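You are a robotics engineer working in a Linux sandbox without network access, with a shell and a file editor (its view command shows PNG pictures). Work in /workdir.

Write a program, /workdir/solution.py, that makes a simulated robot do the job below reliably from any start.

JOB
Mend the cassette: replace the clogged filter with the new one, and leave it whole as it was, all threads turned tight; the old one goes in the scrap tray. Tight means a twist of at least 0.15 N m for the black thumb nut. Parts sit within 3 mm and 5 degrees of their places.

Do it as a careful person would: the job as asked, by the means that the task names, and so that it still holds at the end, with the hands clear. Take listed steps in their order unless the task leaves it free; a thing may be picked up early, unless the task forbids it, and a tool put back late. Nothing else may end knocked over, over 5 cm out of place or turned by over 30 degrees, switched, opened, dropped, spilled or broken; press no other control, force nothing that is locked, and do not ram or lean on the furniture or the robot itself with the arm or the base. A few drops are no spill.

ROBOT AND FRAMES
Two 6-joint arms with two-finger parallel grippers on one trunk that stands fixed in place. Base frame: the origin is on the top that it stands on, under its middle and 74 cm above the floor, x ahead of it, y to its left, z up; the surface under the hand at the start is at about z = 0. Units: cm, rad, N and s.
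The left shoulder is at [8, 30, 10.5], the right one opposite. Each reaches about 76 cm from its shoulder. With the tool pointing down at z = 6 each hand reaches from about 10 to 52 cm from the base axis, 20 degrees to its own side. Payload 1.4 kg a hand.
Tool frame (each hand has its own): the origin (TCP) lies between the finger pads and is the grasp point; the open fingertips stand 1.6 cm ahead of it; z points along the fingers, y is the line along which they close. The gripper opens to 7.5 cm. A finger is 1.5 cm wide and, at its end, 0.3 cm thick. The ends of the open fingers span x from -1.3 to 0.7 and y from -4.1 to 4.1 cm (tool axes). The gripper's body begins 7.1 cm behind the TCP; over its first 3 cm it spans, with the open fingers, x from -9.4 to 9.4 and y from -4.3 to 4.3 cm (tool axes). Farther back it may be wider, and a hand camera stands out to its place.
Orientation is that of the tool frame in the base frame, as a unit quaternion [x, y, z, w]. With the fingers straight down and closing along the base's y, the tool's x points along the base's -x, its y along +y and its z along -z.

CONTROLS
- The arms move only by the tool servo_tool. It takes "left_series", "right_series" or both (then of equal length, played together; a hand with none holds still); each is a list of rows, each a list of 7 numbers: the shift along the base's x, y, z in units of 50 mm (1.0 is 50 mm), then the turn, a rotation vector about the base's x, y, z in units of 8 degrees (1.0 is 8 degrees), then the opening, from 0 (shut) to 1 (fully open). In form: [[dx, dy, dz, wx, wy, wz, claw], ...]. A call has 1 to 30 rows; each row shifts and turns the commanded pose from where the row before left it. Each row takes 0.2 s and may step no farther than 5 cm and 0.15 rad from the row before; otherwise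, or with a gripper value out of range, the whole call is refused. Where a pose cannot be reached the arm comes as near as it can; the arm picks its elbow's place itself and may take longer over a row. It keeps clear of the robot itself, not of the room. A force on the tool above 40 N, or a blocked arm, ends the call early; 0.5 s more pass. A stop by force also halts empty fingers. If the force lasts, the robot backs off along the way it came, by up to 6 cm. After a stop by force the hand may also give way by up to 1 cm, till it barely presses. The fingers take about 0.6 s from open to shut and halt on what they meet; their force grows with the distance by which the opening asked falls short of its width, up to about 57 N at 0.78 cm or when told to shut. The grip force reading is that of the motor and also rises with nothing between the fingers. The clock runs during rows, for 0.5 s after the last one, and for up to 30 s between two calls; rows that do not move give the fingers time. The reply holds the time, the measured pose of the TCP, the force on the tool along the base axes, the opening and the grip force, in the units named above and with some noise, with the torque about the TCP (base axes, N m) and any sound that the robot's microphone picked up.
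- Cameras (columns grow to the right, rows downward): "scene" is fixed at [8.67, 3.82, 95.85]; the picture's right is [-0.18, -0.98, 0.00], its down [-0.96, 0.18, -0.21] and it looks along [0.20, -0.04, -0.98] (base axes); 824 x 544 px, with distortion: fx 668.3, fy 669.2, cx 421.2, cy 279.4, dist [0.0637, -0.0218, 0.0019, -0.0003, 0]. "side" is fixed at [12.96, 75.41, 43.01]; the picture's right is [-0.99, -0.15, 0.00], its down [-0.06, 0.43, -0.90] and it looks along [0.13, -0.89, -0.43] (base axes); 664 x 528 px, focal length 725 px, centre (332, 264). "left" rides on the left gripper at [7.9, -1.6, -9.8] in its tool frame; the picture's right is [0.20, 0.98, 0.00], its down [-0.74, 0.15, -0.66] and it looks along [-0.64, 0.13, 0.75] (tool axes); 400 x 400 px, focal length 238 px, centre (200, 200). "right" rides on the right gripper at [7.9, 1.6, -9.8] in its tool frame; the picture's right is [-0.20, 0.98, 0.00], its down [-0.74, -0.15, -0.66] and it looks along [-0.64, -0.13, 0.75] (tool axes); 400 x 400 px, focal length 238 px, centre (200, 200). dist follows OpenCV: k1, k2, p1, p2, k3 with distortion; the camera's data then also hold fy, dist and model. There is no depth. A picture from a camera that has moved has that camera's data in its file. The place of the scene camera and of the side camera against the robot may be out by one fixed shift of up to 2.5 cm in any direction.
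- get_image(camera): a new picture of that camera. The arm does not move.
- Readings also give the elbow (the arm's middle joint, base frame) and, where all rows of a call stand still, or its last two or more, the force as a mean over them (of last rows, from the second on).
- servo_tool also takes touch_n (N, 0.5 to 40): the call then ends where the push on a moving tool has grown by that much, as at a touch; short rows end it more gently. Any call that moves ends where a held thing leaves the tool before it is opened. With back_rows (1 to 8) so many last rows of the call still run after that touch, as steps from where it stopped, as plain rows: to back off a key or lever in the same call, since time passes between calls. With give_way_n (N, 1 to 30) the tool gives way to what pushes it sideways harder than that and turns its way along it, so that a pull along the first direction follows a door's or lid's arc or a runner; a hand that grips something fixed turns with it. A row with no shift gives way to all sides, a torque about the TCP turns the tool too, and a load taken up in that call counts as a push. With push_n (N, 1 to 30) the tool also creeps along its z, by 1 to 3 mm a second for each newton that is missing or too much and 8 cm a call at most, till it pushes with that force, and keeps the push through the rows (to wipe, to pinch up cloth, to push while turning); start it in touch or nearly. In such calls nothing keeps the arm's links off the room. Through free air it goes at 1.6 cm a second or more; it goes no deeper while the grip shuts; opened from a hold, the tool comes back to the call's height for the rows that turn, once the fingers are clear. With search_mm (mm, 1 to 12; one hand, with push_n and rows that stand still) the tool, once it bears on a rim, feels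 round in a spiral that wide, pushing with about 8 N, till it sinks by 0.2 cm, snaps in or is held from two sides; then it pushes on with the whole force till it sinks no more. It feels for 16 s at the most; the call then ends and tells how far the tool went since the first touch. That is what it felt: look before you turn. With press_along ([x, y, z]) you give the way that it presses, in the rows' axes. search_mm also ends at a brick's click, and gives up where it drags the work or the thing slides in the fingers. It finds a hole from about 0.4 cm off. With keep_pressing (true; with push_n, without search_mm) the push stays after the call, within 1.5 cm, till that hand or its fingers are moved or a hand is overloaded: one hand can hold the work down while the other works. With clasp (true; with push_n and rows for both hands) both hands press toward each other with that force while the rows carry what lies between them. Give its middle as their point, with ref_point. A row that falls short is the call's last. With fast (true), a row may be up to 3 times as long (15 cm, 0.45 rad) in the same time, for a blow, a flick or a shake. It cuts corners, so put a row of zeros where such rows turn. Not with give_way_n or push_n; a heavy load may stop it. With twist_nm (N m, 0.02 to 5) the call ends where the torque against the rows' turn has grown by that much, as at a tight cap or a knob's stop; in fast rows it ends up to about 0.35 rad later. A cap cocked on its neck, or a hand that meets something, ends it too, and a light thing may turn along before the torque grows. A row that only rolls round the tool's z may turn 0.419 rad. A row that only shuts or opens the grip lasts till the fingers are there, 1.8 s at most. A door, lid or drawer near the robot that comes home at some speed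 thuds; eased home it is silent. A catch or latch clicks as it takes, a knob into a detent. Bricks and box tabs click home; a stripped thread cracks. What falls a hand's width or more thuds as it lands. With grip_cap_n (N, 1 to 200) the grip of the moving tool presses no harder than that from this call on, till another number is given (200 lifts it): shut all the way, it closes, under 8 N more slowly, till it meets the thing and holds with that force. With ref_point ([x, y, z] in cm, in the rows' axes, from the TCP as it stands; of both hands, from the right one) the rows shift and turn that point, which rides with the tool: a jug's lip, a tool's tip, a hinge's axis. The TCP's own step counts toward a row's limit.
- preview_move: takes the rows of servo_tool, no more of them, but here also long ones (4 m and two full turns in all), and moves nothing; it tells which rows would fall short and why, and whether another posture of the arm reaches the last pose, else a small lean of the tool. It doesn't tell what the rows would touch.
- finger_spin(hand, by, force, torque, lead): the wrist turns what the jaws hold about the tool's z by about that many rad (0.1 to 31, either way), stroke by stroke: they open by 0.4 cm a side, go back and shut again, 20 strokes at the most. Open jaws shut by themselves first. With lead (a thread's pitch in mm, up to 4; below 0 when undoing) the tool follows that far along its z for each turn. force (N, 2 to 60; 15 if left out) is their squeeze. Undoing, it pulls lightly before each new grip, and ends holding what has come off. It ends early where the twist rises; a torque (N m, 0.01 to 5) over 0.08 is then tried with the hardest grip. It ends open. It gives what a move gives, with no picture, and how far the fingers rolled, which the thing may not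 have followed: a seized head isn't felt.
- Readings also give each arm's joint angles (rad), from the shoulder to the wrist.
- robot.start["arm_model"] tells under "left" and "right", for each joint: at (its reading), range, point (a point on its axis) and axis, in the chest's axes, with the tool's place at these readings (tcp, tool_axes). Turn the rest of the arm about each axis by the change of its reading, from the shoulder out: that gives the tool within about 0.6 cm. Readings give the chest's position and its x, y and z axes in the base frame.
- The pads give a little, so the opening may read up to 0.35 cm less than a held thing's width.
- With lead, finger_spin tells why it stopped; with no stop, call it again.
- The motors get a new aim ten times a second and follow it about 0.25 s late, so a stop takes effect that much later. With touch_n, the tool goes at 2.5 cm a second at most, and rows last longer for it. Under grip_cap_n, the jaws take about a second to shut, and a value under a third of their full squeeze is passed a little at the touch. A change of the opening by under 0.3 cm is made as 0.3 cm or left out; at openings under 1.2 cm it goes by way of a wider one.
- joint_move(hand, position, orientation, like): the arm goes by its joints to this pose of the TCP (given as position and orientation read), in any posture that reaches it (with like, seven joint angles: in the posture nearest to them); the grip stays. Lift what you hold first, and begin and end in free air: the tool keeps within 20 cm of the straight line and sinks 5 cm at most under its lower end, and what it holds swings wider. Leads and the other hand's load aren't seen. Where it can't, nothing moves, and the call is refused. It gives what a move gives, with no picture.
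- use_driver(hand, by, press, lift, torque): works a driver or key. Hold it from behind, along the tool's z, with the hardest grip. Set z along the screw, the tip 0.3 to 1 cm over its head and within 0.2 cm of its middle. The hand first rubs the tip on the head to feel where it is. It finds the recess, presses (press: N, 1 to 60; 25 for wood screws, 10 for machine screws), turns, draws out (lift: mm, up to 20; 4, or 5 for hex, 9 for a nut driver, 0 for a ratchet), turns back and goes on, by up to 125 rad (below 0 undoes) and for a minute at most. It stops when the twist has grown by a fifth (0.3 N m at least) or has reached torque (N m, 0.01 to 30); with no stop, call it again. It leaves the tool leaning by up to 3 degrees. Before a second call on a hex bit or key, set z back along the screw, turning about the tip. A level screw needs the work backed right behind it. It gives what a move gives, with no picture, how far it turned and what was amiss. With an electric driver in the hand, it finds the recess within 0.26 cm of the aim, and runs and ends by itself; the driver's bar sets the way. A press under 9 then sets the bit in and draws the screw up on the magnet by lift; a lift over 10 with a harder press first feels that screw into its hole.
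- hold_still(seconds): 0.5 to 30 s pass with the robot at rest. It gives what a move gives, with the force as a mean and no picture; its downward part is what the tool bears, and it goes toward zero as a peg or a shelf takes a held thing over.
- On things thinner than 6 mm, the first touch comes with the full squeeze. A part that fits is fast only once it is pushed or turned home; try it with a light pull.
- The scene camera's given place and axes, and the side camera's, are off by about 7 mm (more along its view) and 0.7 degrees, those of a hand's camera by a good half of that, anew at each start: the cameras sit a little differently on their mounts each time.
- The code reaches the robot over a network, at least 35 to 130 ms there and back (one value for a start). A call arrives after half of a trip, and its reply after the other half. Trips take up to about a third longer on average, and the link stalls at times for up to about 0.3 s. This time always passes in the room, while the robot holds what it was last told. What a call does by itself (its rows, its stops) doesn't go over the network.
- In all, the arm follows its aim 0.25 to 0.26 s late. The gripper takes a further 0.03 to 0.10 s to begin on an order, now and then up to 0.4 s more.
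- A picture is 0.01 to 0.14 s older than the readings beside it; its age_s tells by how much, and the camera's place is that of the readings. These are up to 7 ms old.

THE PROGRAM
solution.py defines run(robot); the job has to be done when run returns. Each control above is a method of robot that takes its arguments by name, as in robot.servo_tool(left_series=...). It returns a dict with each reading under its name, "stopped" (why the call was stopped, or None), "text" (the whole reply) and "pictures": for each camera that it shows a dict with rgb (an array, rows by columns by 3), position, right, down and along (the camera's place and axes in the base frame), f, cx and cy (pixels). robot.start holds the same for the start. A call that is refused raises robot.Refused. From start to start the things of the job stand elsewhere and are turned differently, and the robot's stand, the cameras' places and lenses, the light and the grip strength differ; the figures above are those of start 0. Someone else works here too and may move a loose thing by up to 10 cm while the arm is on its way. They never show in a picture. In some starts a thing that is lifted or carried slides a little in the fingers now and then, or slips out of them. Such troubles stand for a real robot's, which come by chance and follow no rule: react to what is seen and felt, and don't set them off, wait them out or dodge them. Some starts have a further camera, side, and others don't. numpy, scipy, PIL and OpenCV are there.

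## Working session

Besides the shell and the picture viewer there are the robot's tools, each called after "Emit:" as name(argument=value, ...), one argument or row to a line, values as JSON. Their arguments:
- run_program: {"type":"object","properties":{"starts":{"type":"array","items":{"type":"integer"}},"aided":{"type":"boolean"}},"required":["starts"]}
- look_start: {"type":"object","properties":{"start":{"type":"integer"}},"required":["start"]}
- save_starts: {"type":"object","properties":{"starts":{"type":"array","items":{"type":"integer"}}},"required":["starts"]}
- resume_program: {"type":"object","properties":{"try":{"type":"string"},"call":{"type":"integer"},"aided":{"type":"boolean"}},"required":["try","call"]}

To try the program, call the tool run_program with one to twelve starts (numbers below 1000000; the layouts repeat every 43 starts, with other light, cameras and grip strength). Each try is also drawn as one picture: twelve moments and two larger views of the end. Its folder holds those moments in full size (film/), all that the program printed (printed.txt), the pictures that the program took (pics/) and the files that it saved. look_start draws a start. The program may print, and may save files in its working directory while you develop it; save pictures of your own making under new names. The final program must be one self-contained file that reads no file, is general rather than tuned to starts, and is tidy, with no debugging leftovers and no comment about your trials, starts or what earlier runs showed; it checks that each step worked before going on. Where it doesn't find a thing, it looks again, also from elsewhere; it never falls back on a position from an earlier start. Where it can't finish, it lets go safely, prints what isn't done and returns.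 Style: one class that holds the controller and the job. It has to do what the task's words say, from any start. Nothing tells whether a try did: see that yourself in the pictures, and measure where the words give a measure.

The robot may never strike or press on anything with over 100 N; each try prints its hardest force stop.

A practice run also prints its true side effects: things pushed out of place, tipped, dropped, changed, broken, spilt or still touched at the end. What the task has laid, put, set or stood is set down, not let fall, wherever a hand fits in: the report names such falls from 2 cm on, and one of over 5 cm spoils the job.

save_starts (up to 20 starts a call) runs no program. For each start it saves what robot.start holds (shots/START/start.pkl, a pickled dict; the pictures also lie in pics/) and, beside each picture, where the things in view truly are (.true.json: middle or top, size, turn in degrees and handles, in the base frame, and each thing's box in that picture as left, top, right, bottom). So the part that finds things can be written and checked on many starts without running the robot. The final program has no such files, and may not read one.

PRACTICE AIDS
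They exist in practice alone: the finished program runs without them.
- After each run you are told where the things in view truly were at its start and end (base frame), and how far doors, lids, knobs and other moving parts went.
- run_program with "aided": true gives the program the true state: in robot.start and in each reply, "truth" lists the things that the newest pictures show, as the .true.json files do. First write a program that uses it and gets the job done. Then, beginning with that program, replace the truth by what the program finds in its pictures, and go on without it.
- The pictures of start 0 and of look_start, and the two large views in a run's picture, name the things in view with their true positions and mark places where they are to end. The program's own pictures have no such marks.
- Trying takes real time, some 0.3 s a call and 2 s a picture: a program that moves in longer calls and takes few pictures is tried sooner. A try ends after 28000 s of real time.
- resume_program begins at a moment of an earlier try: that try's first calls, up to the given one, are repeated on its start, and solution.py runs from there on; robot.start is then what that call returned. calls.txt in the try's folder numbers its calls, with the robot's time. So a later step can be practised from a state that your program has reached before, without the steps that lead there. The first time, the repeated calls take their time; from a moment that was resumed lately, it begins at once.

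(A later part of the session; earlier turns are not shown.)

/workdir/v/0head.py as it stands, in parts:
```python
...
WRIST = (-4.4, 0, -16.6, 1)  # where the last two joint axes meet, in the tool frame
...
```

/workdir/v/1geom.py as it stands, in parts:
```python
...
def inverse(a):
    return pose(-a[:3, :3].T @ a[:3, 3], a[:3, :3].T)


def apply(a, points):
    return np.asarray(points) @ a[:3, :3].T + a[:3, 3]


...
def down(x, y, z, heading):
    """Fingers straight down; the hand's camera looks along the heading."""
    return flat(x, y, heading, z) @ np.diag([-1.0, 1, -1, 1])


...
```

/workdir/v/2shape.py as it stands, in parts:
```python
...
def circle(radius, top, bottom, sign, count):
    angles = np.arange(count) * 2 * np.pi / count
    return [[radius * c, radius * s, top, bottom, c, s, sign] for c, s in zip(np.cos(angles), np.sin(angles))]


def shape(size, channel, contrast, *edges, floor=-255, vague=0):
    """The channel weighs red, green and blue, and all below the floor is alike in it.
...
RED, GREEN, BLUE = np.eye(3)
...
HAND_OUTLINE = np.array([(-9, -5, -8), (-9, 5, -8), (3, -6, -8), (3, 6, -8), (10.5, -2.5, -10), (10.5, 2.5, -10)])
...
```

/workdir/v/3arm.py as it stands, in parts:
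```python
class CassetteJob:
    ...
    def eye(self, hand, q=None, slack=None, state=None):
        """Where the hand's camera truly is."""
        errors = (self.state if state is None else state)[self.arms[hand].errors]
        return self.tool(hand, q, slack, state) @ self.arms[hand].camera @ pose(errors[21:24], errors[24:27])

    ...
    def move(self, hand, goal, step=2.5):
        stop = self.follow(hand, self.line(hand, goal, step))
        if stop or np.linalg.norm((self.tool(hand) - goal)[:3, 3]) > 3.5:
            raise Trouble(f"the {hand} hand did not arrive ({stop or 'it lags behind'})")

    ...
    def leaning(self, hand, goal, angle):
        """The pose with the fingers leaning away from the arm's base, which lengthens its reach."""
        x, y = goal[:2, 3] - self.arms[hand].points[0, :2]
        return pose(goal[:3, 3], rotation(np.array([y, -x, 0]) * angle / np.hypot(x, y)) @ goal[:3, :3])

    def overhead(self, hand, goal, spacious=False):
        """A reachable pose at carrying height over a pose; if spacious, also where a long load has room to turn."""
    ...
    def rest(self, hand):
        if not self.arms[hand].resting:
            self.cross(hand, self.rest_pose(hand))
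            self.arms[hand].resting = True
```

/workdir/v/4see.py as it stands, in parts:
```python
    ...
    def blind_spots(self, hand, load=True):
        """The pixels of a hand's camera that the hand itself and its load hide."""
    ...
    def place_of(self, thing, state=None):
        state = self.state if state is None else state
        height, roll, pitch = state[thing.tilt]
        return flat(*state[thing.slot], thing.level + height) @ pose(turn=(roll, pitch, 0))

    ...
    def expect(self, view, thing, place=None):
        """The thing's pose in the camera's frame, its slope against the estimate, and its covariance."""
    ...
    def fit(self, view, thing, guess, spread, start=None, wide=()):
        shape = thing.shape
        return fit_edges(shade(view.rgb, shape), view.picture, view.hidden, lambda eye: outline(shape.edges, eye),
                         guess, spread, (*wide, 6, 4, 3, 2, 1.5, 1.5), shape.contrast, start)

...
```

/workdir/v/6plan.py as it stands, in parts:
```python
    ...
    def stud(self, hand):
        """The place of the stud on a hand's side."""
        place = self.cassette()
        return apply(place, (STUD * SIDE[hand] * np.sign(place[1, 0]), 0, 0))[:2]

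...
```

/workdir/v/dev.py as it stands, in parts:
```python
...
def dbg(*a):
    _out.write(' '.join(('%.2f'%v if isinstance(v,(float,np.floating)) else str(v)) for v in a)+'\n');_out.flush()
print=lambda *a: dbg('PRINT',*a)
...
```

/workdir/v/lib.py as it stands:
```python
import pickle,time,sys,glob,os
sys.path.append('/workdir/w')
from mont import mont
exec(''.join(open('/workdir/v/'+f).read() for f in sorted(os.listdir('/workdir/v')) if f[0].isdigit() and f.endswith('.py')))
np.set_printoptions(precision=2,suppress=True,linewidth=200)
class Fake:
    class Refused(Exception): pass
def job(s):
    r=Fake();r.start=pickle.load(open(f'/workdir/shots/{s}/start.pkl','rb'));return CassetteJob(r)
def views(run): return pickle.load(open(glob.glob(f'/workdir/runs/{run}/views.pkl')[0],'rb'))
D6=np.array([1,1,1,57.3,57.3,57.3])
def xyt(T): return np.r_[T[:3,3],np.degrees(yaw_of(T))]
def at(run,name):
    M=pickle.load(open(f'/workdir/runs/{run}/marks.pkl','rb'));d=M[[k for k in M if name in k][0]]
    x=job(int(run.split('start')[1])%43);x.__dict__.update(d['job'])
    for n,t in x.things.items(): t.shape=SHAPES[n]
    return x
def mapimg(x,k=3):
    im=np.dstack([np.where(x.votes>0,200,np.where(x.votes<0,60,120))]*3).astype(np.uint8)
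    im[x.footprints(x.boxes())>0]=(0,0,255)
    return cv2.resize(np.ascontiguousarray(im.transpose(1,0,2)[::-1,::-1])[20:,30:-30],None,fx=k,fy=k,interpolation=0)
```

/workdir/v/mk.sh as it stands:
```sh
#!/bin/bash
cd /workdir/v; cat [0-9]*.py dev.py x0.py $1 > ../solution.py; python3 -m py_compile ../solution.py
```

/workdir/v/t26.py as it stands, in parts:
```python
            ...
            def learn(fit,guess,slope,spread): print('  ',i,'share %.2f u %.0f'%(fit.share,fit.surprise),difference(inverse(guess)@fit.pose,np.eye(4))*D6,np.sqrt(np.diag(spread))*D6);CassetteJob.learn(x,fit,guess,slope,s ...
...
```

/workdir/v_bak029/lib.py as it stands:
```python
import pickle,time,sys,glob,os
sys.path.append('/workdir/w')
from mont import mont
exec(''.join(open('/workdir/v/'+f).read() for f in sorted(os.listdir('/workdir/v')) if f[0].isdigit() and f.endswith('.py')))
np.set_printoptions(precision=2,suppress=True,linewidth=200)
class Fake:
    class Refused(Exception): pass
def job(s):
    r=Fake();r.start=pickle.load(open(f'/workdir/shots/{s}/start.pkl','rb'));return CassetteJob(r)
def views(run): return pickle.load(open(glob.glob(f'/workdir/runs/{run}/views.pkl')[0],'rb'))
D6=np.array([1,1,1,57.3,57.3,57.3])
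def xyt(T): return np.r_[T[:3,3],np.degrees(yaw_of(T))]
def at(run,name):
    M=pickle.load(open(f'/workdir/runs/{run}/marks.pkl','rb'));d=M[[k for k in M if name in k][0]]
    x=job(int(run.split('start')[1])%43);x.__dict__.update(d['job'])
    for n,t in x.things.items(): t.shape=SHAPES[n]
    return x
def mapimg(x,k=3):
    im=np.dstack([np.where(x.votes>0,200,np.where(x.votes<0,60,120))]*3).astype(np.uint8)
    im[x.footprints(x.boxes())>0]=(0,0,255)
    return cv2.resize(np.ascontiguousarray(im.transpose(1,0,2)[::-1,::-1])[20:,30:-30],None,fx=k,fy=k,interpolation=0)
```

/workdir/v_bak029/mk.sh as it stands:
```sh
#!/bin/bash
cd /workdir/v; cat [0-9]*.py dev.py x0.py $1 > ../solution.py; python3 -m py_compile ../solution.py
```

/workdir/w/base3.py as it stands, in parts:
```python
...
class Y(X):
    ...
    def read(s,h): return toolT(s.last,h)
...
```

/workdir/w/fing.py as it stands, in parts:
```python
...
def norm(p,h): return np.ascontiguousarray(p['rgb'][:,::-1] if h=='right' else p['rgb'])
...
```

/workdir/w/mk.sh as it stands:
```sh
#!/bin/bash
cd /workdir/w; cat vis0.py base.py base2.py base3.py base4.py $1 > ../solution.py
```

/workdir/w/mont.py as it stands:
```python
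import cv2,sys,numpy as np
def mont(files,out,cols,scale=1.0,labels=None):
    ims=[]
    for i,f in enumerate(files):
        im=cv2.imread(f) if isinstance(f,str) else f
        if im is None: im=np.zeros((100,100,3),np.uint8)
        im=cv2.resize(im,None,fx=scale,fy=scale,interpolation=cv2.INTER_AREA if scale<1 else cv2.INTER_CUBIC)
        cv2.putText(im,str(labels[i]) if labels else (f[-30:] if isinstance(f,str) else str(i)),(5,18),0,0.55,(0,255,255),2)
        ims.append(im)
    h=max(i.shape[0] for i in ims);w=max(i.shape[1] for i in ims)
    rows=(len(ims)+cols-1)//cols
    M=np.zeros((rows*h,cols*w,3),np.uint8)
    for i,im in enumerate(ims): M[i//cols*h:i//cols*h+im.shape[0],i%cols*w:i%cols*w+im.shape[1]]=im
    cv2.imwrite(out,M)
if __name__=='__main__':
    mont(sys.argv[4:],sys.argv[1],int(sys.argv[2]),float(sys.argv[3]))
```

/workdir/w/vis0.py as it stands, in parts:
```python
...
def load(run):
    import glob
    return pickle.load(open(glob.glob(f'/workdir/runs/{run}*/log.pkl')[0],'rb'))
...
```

View /workdir/v/a.png

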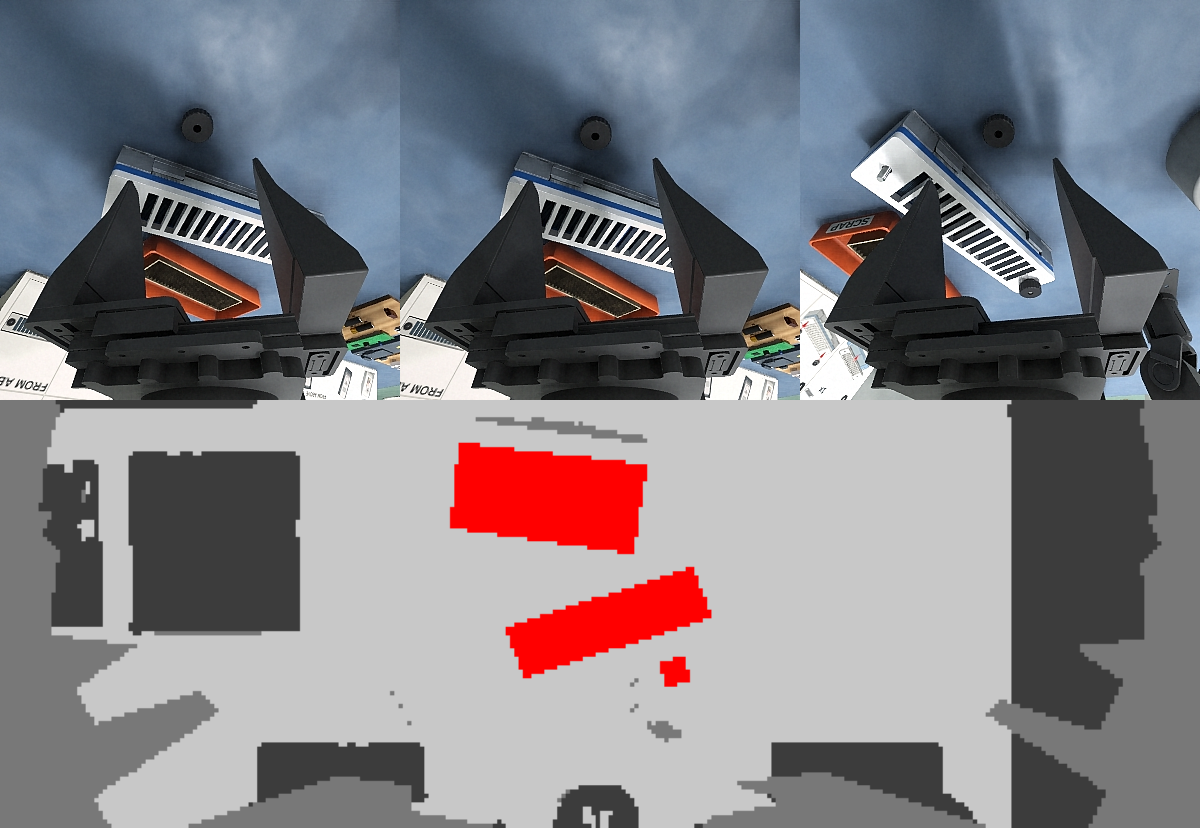

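```bash
cd /workdir/v && cat > t31.py <<'E'
from lib import *
import re
rows=[]
for d in sorted(glob.glob('/workdir/runs/03[23]_start*')):
    run=os.path.basename(d);L=open(d+'/dbg.txt').read().split('\n');V=views(run)
    M=pickle.load(open(d+'/marks.pkl','rb'))
    if not any('grille' in k and 'put in' in k for k in M): continue
    x=at(run,'put in the grille');doubt=x.doubt.copy()
    for k,l in enumerate(L):
        if 'guide_home' in l and ' 4.92' in l:
            i=int(L[k+1].split()[1]);v=V[i];x.state=v['state'].copy();x.doubt=doubt.copy();g=x.stack[-1];h=v['hand']
            sl=np.r_[g.slot];x.doubt[sl,:]=x.doubt[:,sl]=0;x.doubt[sl,sl]=np.array([.15,.15,.01])**2
            view=SimpleNamespace(hand=h,picture=v['picture'],rgb=v['picture']['rgb'],q=v['q'],slack=v['slack'],hidden=v['hidden'])
            gs,sp_,spr=x.expect(view,g);f=x.fit(view,g,gs,spr);x.learn(f,gs,sp_,spr)
            T=v['truth'];fr=T['cassette frame'];c=np.array(fr['centre'][:2]);an=np.radians(fr['yaw']);st=[c+s*10*np.array([np.cos(an),np.sin(an)]) for s in (1,-1)]
            n=max(T['nuts'],key=lambda n:n['centre'][2]);t=np.r_[min((np.array(n['centre'][:2])-s for s in st),key=np.linalg.norm),n['centre'][2]-.7]
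            tool=x.tool(h,v['q'],v['slack']);eye=x.eye(h,v['q'],v['slack']);R=tool[:3,:3]
            x.reading=dict(x.reading);x.reading[h+'_finger_gap']=v['gap'];view.hidden=x.blind_spots(h,False)>0
            out=[]
            nut=x.things[h+' nut']
            for sz in (None,.3):
                P=tool@v['grasp']
                if sz: 
                    ff=x.fit(view,nut,inverse(eye)@P,np.diag([.3,.3,sz,.005,.005,.001])**2);P=eye@ff.pose
                out.append((P[:3,3]-np.r_[x.stud(h),0]-t)@R)
            # grille free fit
            view.hidden=v['hidden'];f2=x.fit(view,g,inverse(eye)@x.place_of(g),np.diag([.3,.3,.3,.02,.02,.02])**2)
            rows.append(np.r_[out[0],out[1]])
            print(run[9:],h[0],'grasp',v['grasp'][:3,3],'err(tool axes)',out[0],'free z',out[1],'%.2f %.2f'%(ff.shown.mean(),ff.share),'gr',f2.change*D6)
print(np.mean(rows,0),np.std(rows,0))
E
python3 t31.py
```

```text
12 l grasp [0.07 0.01 1.6 ] err(tool axes) [0.09 0.01 0.06] free z [0.04 0.03 0.12] 0.40 1.00 gr [ 0.   -0.   -0.   -0.15 -0.13 -0.04]
12 r grasp [0.08 0.03 1.57] err(tool axes) [ 0.06  0.05 -0.08] free z [-0.01  0.04  0.01] 0.42 1.00 gr [ 0.   -0.    0.03 -0.01 -0.17 -0.04]
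2 l grasp [ 0.08 -0.02  1.57] err(tool axes) [0.01 0.13 0.01] free z [-0.07  0.15  0.11] 0.38 1.00 gr [ 0.   -0.   -0.01 -0.09  0.03  0.  ]
2 r grasp [0.12 0.04 1.56] err(tool axes) [0.05 0.06 0.01] free z [0.01 0.06 0.06] 0.42 0.95 gr [-0.    0.   -0.02  0.04  0.01 -0.01]
26 l grasp [0.17 0.   1.6 ] err(tool axes) [ 0.04 -0.01 -0.01] free z [-0.01  0.    0.04] 0.40 1.00 gr [ 0.   -0.   -0.01 -0.06 -0.05 -0.01]
26 r grasp [0.14 0.02 1.57] err(tool axes) [ 0.05 -0.05 -0.02] free z [-0.01 -0.06  0.06] 0.46 1.00 gr [ 0.   -0.    0.01  0.13  0.11  0.02]
16 l grasp [ 0.05 -0.01  1.57] err(tool axes) [ 0.03 -0.02 -0.02] free z [-0.11  0.01  0.15] 0.42 1.00 gr [-0.    0.    0.02  0.15  0.12 -0.04]
16 r grasp [ 0.02 -0.    1.57] err(tool axes) [ 0.09  0.01 -0.05] free z [ 0.01 -0.01  0.06] 0.38 1.00 gr [-0.   -0.    0.01  0.01  0.07 -0.02]
18 l grasp [0.05 0.01 1.59] err(tool axes) [-0.03  0.03  0.01] free z [-0.1   0.04  0.11] 0.38 1.00 gr [-0.   -0.   -0.   -0.08  0.08  0.01]
18 r grasp [ 0.07 -0.01  1.57] err(tool axes) [0.13 0.01 0.05] free z [0.07 0.   0.13] 0.42 1.00 gr [-0.   -0.    0.01 -0.03  0.09  0.02]
19 l grasp [ 0.18 -0.01  1.58] err(tool axes) [ 0.16 -0.   -0.03] free z [0.11 0.01 0.03] 0.42 1.00 gr [ 0.    0.   -0.01  0.   -0.06 -0.02]
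19 r grasp [0.09 0.05 1.6 ] err(tool axes) [0.27 0.03 0.03] free z [0.24 0.02 0.09] 0.44 1.00 gr [-0.   -0.   -0.01  0.07  0.01  0.  ]
3 l grasp [ 0.07 -0.01  1.58] err(tool axes) [0.04 0.01 0.03] free z [-0.01  0.02  0.1 ] 0.42 1.00 gr [-0.01 -0.   -0.01 -0.16  0.17 -0.03]
3 r grasp [0.   0.03 1.56] err(tool axes) [ 0.09  0.11 -0.05] free z [-0.01  0.09  0.09] 0.38 0.83 gr [-0.    0.    0.01  0.23 -0.01  0.02]
33 l grasp [ 0.08 -0.01  1.57] err(tool axes) [ 0.22 -0.1   0.02] free z [ 0.16 -0.08  0.11] 0.42 0.90 gr [-0.    0.    0.   -0.03  0.05 -0.01]
33 l grasp [ 0.21 -0.04  1.61] err(tool axes) [ 0.22 -0.03 -0.17] free z [0.08 0.   0.02] 0.42 0.90 gr [-0.   -0.   -0.01 -0.08  0.08 -0.01]
33 l grasp [ 0.18 -0.03  1.65] err(tool axes) [ 0.27  0.01 -0.17] free z [ 0.15  0.03 -0.  ] 0.42 0.95 gr [-0.   -0.   -0.   -0.08  0.09 -0.02]
33 r grasp [0.35 0.03 1.56] err(tool axes) [ 0.17  0.09 -0.1 ] free z [ 0.12  0.08 -0.03] 0.42 0.90 gr [-0.    0.    0.   -0.01  0.1  -0.03]
37 l grasp [ 0.07 -0.02  1.57] err(tool axes) [0.18 0.03 0.04] free z [0.07 0.05 0.17] 0.46 0.95 gr [-0.   -0.   -0.01 -0.06 -0.    0.  ]
37 r grasp [0.13 0.02 1.62] err(tool axes) [ 0.32  0.01 -0.2 ] free z [ 0.19 -0.01 -0.02] 0.38 1.00 gr [-0.    0.   -0.01  0.31  0.05  0.01]
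37 r grasp [0.1  0.02 1.65] err(tool axes) [ 0.25  0.05 -0.21] free z [ 0.13  0.03 -0.04] 0.40 0.89 gr [-0.    0.    0.    0.29  0.03  0.01]
37 r grasp [0.09 0.02 1.67] err(tool axes) [ 0.23  0.02 -0.19] free z [ 0.12 -0.01 -0.04] 0.40 0.95 gr [-0.01  0.   -0.    0.21  0.22 -0.03]
37 r grasp [0.08 0.01 1.7 ] err(tool axes) [ 0.2   0.03 -0.08] free z [0.11 0.01 0.04] 0.40 1.00 gr [-0.    0.    0.01  0.35  0.03  0.02]
5 l grasp [ 0.17 -0.03  1.57] err(tool axes) [ 0.12 -0.04  0.04] free z [ 0.07 -0.03  0.12] 0.42 0.95 gr [ 0.   -0.   -0.01  0.16 -0.04 -0.01]
5 r grasp [ 0.1  -0.01  1.6 ] err(tool axes) [ 0.09 -0.07  0.04] free z [ 0.07 -0.08  0.06] 0.40 1.00 gr [ 0.   -0.    0.    0.07 -0.02 -0.01]
7 l grasp [0.   0.   1.55] err(tool axes) [-0.01  0.04 -0.12] free z [0.05 0.   0.1 ] 0.44 1.00 gr [ 0.    0.   -0.01 -0.08 -0.03  0.01]
7 l grasp [ 0.13 -0.05  1.62] err(tool axes) [ 0.15 -0.04 -0.03] free z [ 0.06 -0.03  0.1 ] 0.40 1.00 gr [-0.    0.    0.01  0.11  0.1  -0.02]
8 l grasp [-0.   -0.03  1.55] err(tool axes) [ 0.17  0.04 -0.04] free z [0.08 0.05 0.09] 0.46 1.00 gr [-0.    0.    0.   -0.09  0.03 -0.  ]
8 r grasp [ 0.03 -0.    1.56] err(tool axes) [ 0.16 -0.04 -0.01] free z [ 0.11 -0.04  0.06] 0.44 0.95 gr [-0.   -0.    0.01 -0.07  0.04 -0.02]
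[ 0.13  0.01 -0.04  0.06  0.01  0.07] [0.09 0.05 0.08 0.08 0.05 0.06]
```

```bash
cd /workdir/v && python3 - <<'E'
s=open('t31.py').read()
s=s.replace("for sz in (None,.3):","for sz,r,top,bot in PAR:").replace("if sz: \n","if sz:\n                    nut.shape=shape((2.6, 2.6, 1.4), BLUE, 15, circle(r, top, bot, -1, 48))\n")
s=s.replace("rows=[]","rows=[];PAR=[(.15,1.28,1.4,.6),(.08,1.28,1.4,.6),(.15,1.3,1.4,.6),(.15,1.28,1.4,.5),(.15,1.28,1.35,.5),(.15,1.28,1.3,.6),(.15,1.26,1.4,.5),(.15,1.26,1.3,.45)]")
s=s.replace("out.append((P[:3,3]-np.r_[x.stud(h),0]-t)@R)","out.append(np.r_[(P[:3,3]-np.r_[x.stud(h),0]-t)@R,ff.share])")
i=s.index("            # grille free");s=s[:i]+"            rows.append(out)\nnp.set_printoptions(precision=3)\nfor p,m,d in zip(PAR,np.mean(rows,0),np.std(rows,0)): print(p,m,d)\n"
open('t32.py','w').write(s)
E
python3 t32.py
```

```text
(0.15, 1.28, 1.4, 0.6) [0.097 0.012 0.014 0.966] [0.082 0.049 0.063 0.045]
(0.08, 1.28, 1.4, 0.6) [ 0.122  0.011 -0.021  0.968] [0.085 0.05  0.073 0.045]
(0.15, 1.3, 1.4, 0.6) [0.068 0.012 0.049 0.966] [0.081 0.049 0.063 0.046]
(0.15, 1.28, 1.4, 0.5) [0.034 0.012 0.056 0.966] [0.083 0.05  0.064 0.048]
(0.15, 1.28, 1.35, 0.5) [0.043 0.012 0.017 0.97 ] [0.083 0.05  0.063 0.045]
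(0.15, 1.28, 1.3, 0.6) [ 0.112  0.011 -0.064  0.964] [0.082 0.05  0.065 0.046]
(0.15, 1.26, 1.4, 0.5) [0.063 0.012 0.021 0.969] [0.084 0.049 0.064 0.046]
(0.15, 1.26, 1.3, 0.45) [ 0.047  0.012 -0.036  0.972] [0.085 0.05  0.065 0.044]
```

```bash
cd /workdir/v && cat > x13.py <<'E'
RESUME=None
def exp(x):
    h='right';arm=x.arms[h];arm.bound=99
    x.rest('left')
    for xx,z,roll,lean in ((20,3,0,0),(20,3,0,.25),(34,3,0,0),(26,3,1.2,0),(26,3,-1.6,0)):
        def goal(y):
            b=np.arctan2(y+30,xx-6)
            return x.leaning(h,down(xx,y,z+3,b+roll),lean)
        x.move(h,x.overhead(h,goal(-32)));x.move(h,goal(-32));n=len(x.spy.log)
        for y in np.arange(-33,-52,-1.):
            try: x.move(h,goal(y))
            except Trouble as t: dbg('T',t);break
            x.robot.hold_still(seconds=.5)
            T=x.tool(h);w=(T@WRIST)[:3];o=(w-arm.points[0])*(1,1,0);o/=np.linalg.norm(o)
            keys=[k for e in x.spy.log[n:] for k in e[3] if 'leant' in k];n=len(x.spy.log)
            F=np.array(x.spy.log[-1][3][h+'_contact_force'])
            if y<-37 or keys: dbg(xx,roll,lean,y,T[:3,3],'wrist',w,'out',o[:2],'outline',apply(T,HAND_OUTLINE)[:,1].min(),F,keys)
            if keys or T[1,3]-y>1.3: break
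        x.move(h,goal(-32))
E
./mk.sh x13.py
```

```text
(no output)
```

Emit:
run_program(
  starts=[18],
  aided=true,
)

```text
start 18: the program ran to its end; ended at 106 s after 84 calls; force stops 0; side effects: none; picture: runs/034_start18/film.png
truly, at the start (base frame, cm): cassette frame middle [27.7, -1.0, 2.8], turned -69.0 degrees; new filter middle [15.8, 23.7, 0.8], turned -85.0 degrees; dust screen middle [27.7, -1.0, 3.1], turned -69.0 degrees; grille middle [27.7, -1.0, 3.9], turned -69.0 degrees; black thumb nut middle [24.1, 8.3, 5.0], turned -69.0 degrees; black thumb nut middle [31.4, -10.3, 5.0], turned -69.0 degrees; scrap tray top [28.5, -20.7, 0.4], turned -94.0 degrees; battery lid middle [28.7, 39.2, 1.7], turned -90.0 degrees; scrap tray middle [28.5, -20.7, 1.4], turned -94.0 degrees; black battery middle [21.9, 37.0, 1.5], turned -90.0 degrees; black battery middle [21.9, 41.4, 1.5], turned -90.0 degrees; parts board middle [22.9, 44.2, 0.8], turned -90.0 degrees; filter cassette leaflet middle [54.0, 8.1, 13.3], turned -89.0 degrees; circuit board middle [25.9, 49.3, 2.1], turned -92.0 degrees; infrared window middle [15.3, 39.2, 1.4], turned -87.0 degrees; remote control leaflet middle [48.3, 61.0, 13.3], turned -90.0 degrees
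truly, at the end (base frame, cm): cassette frame middle [27.7, -1.0, 2.8], turned -69.0 degrees; new filter middle [15.8, 23.7, 0.8], turned -85.0 degrees; dust screen middle [27.7, -1.0, 3.1], turned -69.0 degrees; grille middle [27.7, -1.0, 3.9], turned -69.0 degrees; black thumb nut middle [24.1, 8.3, 5.0], turned -69.0 degrees; black thumb nut middle [31.4, -10.3, 5.0], turned -69.0 degrees; scrap tray top [28.5, -20.7, 0.4], turned -94.0 degrees; black battery middle [21.9, 37.0, 1.5], turned -90.0 degrees; battery lid middle [28.7, 39.2, 1.7], turned -90.0 degrees; scrap tray middle [28.5, -20.7, 1.4], turned -94.0 degrees; black battery middle [21.9, 41.4, 1.5], turned -90.0 degrees; infrared window middle [15.3, 39.2, 1.4], turned -87.0 degrees; parts board middle [22.9, 44.2, 0.8], turned -90.0 degrees; circuit board middle [25.9, 49.3, 2.1], turned -92.0 degrees; key mat middle [16.1, 49.4, 1.2], turned -90.0 degrees; remote control leaflet middle [48.3, 61.0, 13.3], turned -90.0 degrees
```

```bash
cd /workdir/runs && cut -c1-200 034_start18/dbg.txt | awk '{k=$1" "$2" "$3; if(k!=p && NR>1){print a; print b; print "--"} a=b;b=$0;p=k} END{print a;print b}'
```

```text
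   !! 3 6.60 {'right hand out of reach, approached as far as the arm can': "row 3 (row 3: the arm would meet the robot's body; short by 0.3 cm and 0.0 rad)"}
--
   !! 3 6.60 {'right hand out of reach, approached as far as the arm can': "row 3 (row 3: the arm would meet the robot's body; short by 0.3 cm and 0.0 rad)"}
   !! 4 7.50 {'right hand out of reach, approached as far as the arm can': "row 1 (row 1: the arm would meet the robot's body; short by 0.7 cm and 0.035 rad)"}
--
   !! 4 7.50 {'right hand out of reach, approached as far as the arm can': "row 1 (row 1: the arm would meet the robot's body; short by 0.7 cm and 0.035 rad)"}
   !! 6 9.40 {'right hand out of reach, approached as far as the arm can': "row 1 (row 1: the arm would meet the robot's body; short by 1.0 cm and 0.07 rad)"}
--
   !! 6 9.40 {'right hand out of reach, approached as far as the arm can': "row 1 (row 1: the arm would meet the robot's body; short by 1.0 cm and 0.07 rad)"}
   !! 8 11.20 {'right hand out of reach, approached as far as the arm can': "row 1 (row 1: the arm would meet the robot's body; short by 0.3 cm and 0.017 rad)"}
--
   !! 8 11.20 {'right hand out of reach, approached as far as the arm can': "row 1 (row 1: the arm would meet the robot's body; short by 0.3 cm and 0.017 rad)"}
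   !! 9 12.00 {'right hand out of reach, approached as far as the arm can': "row 1 (row 1: the arm would meet the robot's body; short by 0.3 cm and 0.052 rad)"}
--
   !! 9 12.00 {'right hand out of reach, approached as far as the arm can': "row 1 (row 1: the arm would meet the robot's body; short by 0.3 cm and 0.052 rad)"}
   !! 10 12.80 {'right hand out of reach, approached as far as the arm can': "row 1 (row 1: the arm would meet the robot's body; short by 0.2 cm and 0.052 rad)"}
--
   !! 10 12.80 {'right hand out of reach, approached as far as the arm can': "row 1 (row 1: the arm would meet the robot's body; short by 0.2 cm and 0.052 rad)"}
   !! 11 13.50 {'right hand out of reach, approached as far as the arm can': "row 1 (row 1: the arm would meet the robot's body; short by 0.3 cm and 0.052 rad)"}
--
   !! 11 13.50 {'right hand out of reach, approached as far as the arm can': "row 1 (row 1: the arm would meet the robot's body; short by 0.3 cm and 0.052 rad)"}
   !! 13 15.40 {'right hand out of reach, approached as far as the arm can': "row 1 (row 1: the arm would meet the robot's body; short by 0.4 cm and 0.07 rad)"}
--
   !! 13 15.40 {'right hand out of reach, approached as far as the arm can': "row 1 (row 1: the arm would meet the robot's body; short by 0.4 cm and 0.07 rad)"}
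   !! 15 17.20 {'right hand out of reach, approached as far as the arm can': "row 1 (row 1: the arm would meet the robot's body; short by 0.3 cm and 0.052 rad)"}
--
34 0 0 -41.00 [ 33.91 -40.35   5.77] wrist [ 38.09 -42.18  22.32] out [ 0.93 -0.36] outline -48.31 [-5.   5.5 -1.2] []
34 0 0 -42.00 [ 33.88 -40.26   6.03] wrist [ 38.18 -42.54  22.5 ] out [ 0.93 -0.36] outline -48.48 [-4.6  9.3  0.5] []
--
26 1.20 0 -44.00 [ 25.77 -43.75   5.69] wrist [ 29.62 -41.4   22.26] out [ 0.9  -0.44] outline -51.78 [-3.3  2.3 -0.7] []
26 1.20 0 -45.00 [ 25.69 -43.86   5.84] wrist [ 29.8  -42.01  22.41] out [ 0.89 -0.45] outline -52.06 [-2.6  8.4 -1. ] []
--
26 1.20 0 -45.00 [ 25.69 -43.86   5.84] wrist [ 29.8  -42.01  22.41] out [ 0.89 -0.45] outline -52.06 [-2.6  8.4 -1. ] []
   !! 67 79.80 {'the right forearm leant on something, up to 6 N': ''}
--
   !! 67 79.80 {'the right forearm leant on something, up to 6 N': ''}
26 1.20 0 -46.00 [ 25.81 -43.68   6.  ] wrist [ 29.81 -42.43  22.66] out [ 0.89 -0.46] outline -52.06 [-2.8 13.9  0.6] ['the right forearm leant on something, up to 6 N', 'the right forearm leant on s
--
26 1.20 0 -46.00 [ 25.81 -43.68   6.  ] wrist [ 29.81 -42.43  22.66] out [ 0.89 -0.46] outline -52.06 [-2.8 13.9  0.6] ['the right forearm leant on something, up to 6 N', 'the right forearm leant on s
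   !! 69 83.30 {'the right forearm leant on something, up to 8 N': ''}
--
   !! 69 83.30 {'the right forearm leant on something, up to 8 N': ''}
   !! 82 103.60 {'the right forearm leant on something, up to 6 N': ''}
--
   !! 82 103.60 {'the right forearm leant on something, up to 6 N': ''}
26 -1.60 0 -38.00 [ 25.65 -37.56   5.62] wrist [ 24.1  -41.69  22.21] out [ 0.84 -0.54] outline -47.84 [-4.   4.  -2.2] ['the right forearm leant on something, up to 6 N', 'the right forearm leant on 
--
26 -1.60 0 -38.00 [ 25.65 -37.56   5.62] wrist [ 24.1  -41.69  22.21] out [ 0.84 -0.54] outline -47.84 [-4.   4.  -2.2] ['the right forearm leant on something, up to 6 N', 'the right forearm leant on 
   !! 84 106.20 {'the right forearm leant on something, up to 4 N': ''}
```

```bash
cd /workdir/runs && grep -v "robot's body" 034_start18/dbg.txt | cut -c1-190 | grep -E "^(20|34|26)|leant|^T" | awk '{k=$1" "$2" "$3; n[k]++; l[k,n[k]]=$0; if(!(k in seen)){seen[k]=1;o[++m]=k}} END{for(i=1;i<=m;i++){k=o[i]; if(k~/!!/)continue; for(j=(n[k]>4?n[k]-3:1);j<=n[k];j++) print l[k,j]; print "--"}}'
```

```text
34 0 0 -39.00 [ 33.88 -38.87   5.71] wrist [ 38.09 -40.21  22.3 ] out [ 0.95 -0.3 ] outline -46.35 [-3.1  2.3 -1.5] []
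34 0 0 -40.00 [ 33.94 -39.86   5.68] wrist [ 38.11 -41.33  22.28] out [ 0.94 -0.33] outline -47.58 [-4.3  2.7 -0.9] []
34 0 0 -41.00 [ 33.91 -40.35   5.77] wrist [ 38.09 -42.18  22.32] out [ 0.93 -0.36] outline -48.31 [-5.   5.5 -1.2] []
34 0 0 -42.00 [ 33.88 -40.26   6.03] wrist [ 38.18 -42.54  22.5 ] out [ 0.93 -0.36] outline -48.48 [-4.6  9.3  0.5] []
--
26 1.20 0 -43.00 [ 25.78 -42.68   5.72] wrist [ 29.52 -40.16  22.29] out [ 0.92 -0.4 ] outline -50.96 [-3.1  2.9 -1.4] []
26 1.20 0 -44.00 [ 25.77 -43.75   5.69] wrist [ 29.62 -41.4   22.26] out [ 0.9  -0.44] outline -51.78 [-3.3  2.3 -0.7] []
26 1.20 0 -45.00 [ 25.69 -43.86   5.84] wrist [ 29.8  -42.01  22.41] out [ 0.89 -0.45] outline -52.06 [-2.6  8.4 -1. ] []
26 1.20 0 -46.00 [ 25.81 -43.68   6.  ] wrist [ 29.81 -42.43  22.66] out [ 0.89 -0.46] outline -52.06 [-2.8 13.9  0.6] ['the right forearm leant on something, up to 6 N', 'the right forearm 
--
26 -1.60 0 -38.00 [ 25.65 -37.56   5.62] wrist [ 24.1  -41.69  22.21] out [ 0.84 -0.54] outline -47.84 [-4.   4.  -2.2] ['the right forearm leant on something, up to 6 N', 'the right forearm
--
```

```bash
cd /workdir/v && sed -i 's/((20,3,0,0),(20,3,0,.25),(34,3,0,0),(26,3,1.2,0),(26,3,-1.6,0))/((15,3,0,0),(24,3,0,0),(24,3,-1.6,0),(24,3,1.9,0))/; s/goal(-32)/goal(-45)/g; s/np.arange(-33,-52,-1.)/np.arange(-46,-66,-1.)/' x13.py && ./mk.sh x13.py
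```

```text
(no output)
```

Emit:
run_program(
  starts=[7],
  aided=true,
)

```text
start 7: the program ran to its end; ended at 78 s after 55 calls; force stops 0; side effects: none; picture: runs/035_start7/film.png
truly, at the start (base frame, cm): cassette frame middle [41.6, -1.2, 2.8], turned -117.0 degrees; carbon pad middle [41.6, -1.2, 0.7], turned -117.0 degrees; new filter middle [20.1, -1.0, 0.8], turned 172.0 degrees; dust screen middle [41.6, -1.2, 3.1], turned -117.0 degrees; grille middle [41.6, -1.2, 3.9], turned -117.0 degrees; black thumb nut middle [46.1, 7.7, 5.0], turned -117.0 degrees; black thumb nut middle [37.1, -10.2, 5.0], turned -117.0 degrees; clogged filter middle [41.6, -1.2, 1.9], turned -117.0 degrees; scrap tray top [36.2, -29.6, 0.4], turned -129.0 degrees; battery lid middle [38.7, 29.2, 1.7], turned -90.0 degrees; scrap tray middle [36.2, -29.6, 1.4], turned -129.0 degrees; black battery middle [31.9, 31.4, 1.5], turned -90.0 degrees; black battery middle [31.9, 27.0, 1.5], turned -90.0 degrees; parts board middle [32.9, 34.2, 0.8], turned -90.0 degrees; circuit board middle [35.9, 39.3, 2.1], turned -92.0 degrees; infrared window middle [25.3, 29.2, 1.4], turned -87.0 degrees
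truly, at the end (base frame, cm): cassette frame middle [41.6, -1.2, 2.8], turned -117.0 degrees; carbon pad middle [41.6, -1.2, 0.7], turned -117.0 degrees; new filter middle [20.1, -1.0, 0.8], turned 172.0 degrees; dust screen middle [41.6, -1.2, 3.1], turned -117.0 degrees; grille middle [41.6, -1.2, 3.9], turned -117.0 degrees; black thumb nut middle [46.1, 7.7, 5.0], turned -117.0 degrees; black thumb nut middle [37.1, -10.2, 5.0], turned -117.0 degrees; clogged filter middle [41.6, -1.2, 1.9], turned -117.0 degrees; scrap tray top [36.2, -29.6, 0.4], turned -129.0 degrees; infrared window middle [25.3, 29.2, 1.4], turned -87.0 degrees; key mat middle [26.1, 39.4, 1.2], turned -90.0 degrees; black battery middle [31.9, 31.4, 1.5], turned -90.0 degrees; black battery middle [31.9, 27.0, 1.5], turned -90.0 degrees; parts board middle [32.9, 34.2, 0.8], turned -90.0 degrees; circuit board middle [35.9, 39.3, 2.1], turned -92.0 degrees; battery lid middle [38.7, 29.2, 1.7], turned -90.0 degrees
```

```bash
cd /workdir/runs && grep -v "robot's body" 035_start7/dbg.txt | cut -c1-190 | grep -E "^(15|24)|^T" | awk '{k=$1" "$2" "$3; n[k]++; l[k,n[k]]=$0; if(!(k in seen)){seen[k]=1;o[++m]=k}} END{for(i=1;i<=m;i++){k=o[i]; if(k~/!!/)continue; for(j=(n[k]>4?n[k]-3:1);j<=n[k];j++) print l[k,j]; print "--"}}'
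```

```text
15 0 0 -46.00 [ 15.07 -45.84   5.94] wrist [ 17.34 -49.82  22.49] out [ 0.5  -0.87] outline -56.21 [-0.5  3.1 -0.1] []
15 0 0 -47.00 [ 15.08 -46.79   5.95] wrist [ 17.23 -50.75  22.52] out [ 0.48 -0.88] outline -57.13 [-0.2  4.5 -0.8] []
--
T the right hand did not arrive (stopped in row 3 (right hand): the arm was blocked (forearm on something outside); the commanded pose is now the measured one)
--
24 0 0 -47.00 [ 24.   -47.03   5.93] wrist [ 27.25 -50.08  22.51] out [ 0.73 -0.69] outline -56.86 [-2.3  2.4 -0.2] []
24 0 0 -48.00 [ 23.97 -47.95   5.9 ] wrist [ 27.08 -51.09  22.5 ] out [ 0.71 -0.71] outline -57.86 [-1.6  2.9 -1.1] []
24 0 0 -49.00 [ 23.98 -48.94   5.89] wrist [ 27.  -52.1  22.5] out [ 0.69 -0.72] outline -58.90 [-2.8  4.2 -1.8] []
24 0 0 -50.00 [ 23.63 -48.61   6.38] wrist [ 27.02 -52.23  22.82] out [ 0.69 -0.73] outline -58.78 [ 0.3  8.6 -0.7] ['the right forearm leant on something, up to 12 N', 'the right forearm le
--
24 -1.60 0 -46.00 [ 23.97 -45.78   5.95] wrist [ 21.01 -49.01  22.55] out [ 0.62 -0.78] outline -55.78 [-2.2  4.3 -0.8] []
24 -1.60 0 -47.00 [ 24.07 -46.84   5.85] wrist [ 21.   -50.    22.45] out [ 0.6 -0.8] outline -56.77 [-1.6  3.  -1.1] []
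24 -1.60 0 -48.00 [ 24.01 -47.89   5.95] wrist [ 20.86 -50.93  22.56] out [ 0.58 -0.82] outline -57.72 [-0.6  3.6 -0.7] []
24 -1.60 0 -49.00 [ 23.94 -48.29   6.  ] wrist [ 20.9  -51.52  22.59] out [ 0.57 -0.82] outline -58.18 [-3.1  7.6 -1.3] ['the right forearm leant on something, up to 6 N', 'the right forearm
--
24 1.90 0 -51.00 [ 24.07 -50.96   5.85] wrist [ 26.37 -47.28  22.47] out [ 0.76 -0.65] outline -61.34 [-2.2  3.8 -1. ] []
24 1.90 0 -52.00 [ 24.1  -52.     5.83] wrist [ 26.47 -48.38  22.45] out [ 0.74 -0.67] outline -62.32 [-2.   2.9 -2.7] []
24 1.90 0 -53.00 [ 23.95 -52.4    5.86] wrist [ 26.56 -49.04  22.5 ] out [ 0.73 -0.68] outline -62.78 [-0.9  7.2 -2.1] []
24 1.90 0 -54.00 [ 24.14 -52.51   5.92] wrist [ 26.87 -49.45  22.6 ] out [ 0.73 -0.68] outline -62.93 [ 2.4 14.5 -0.4] []
--
```

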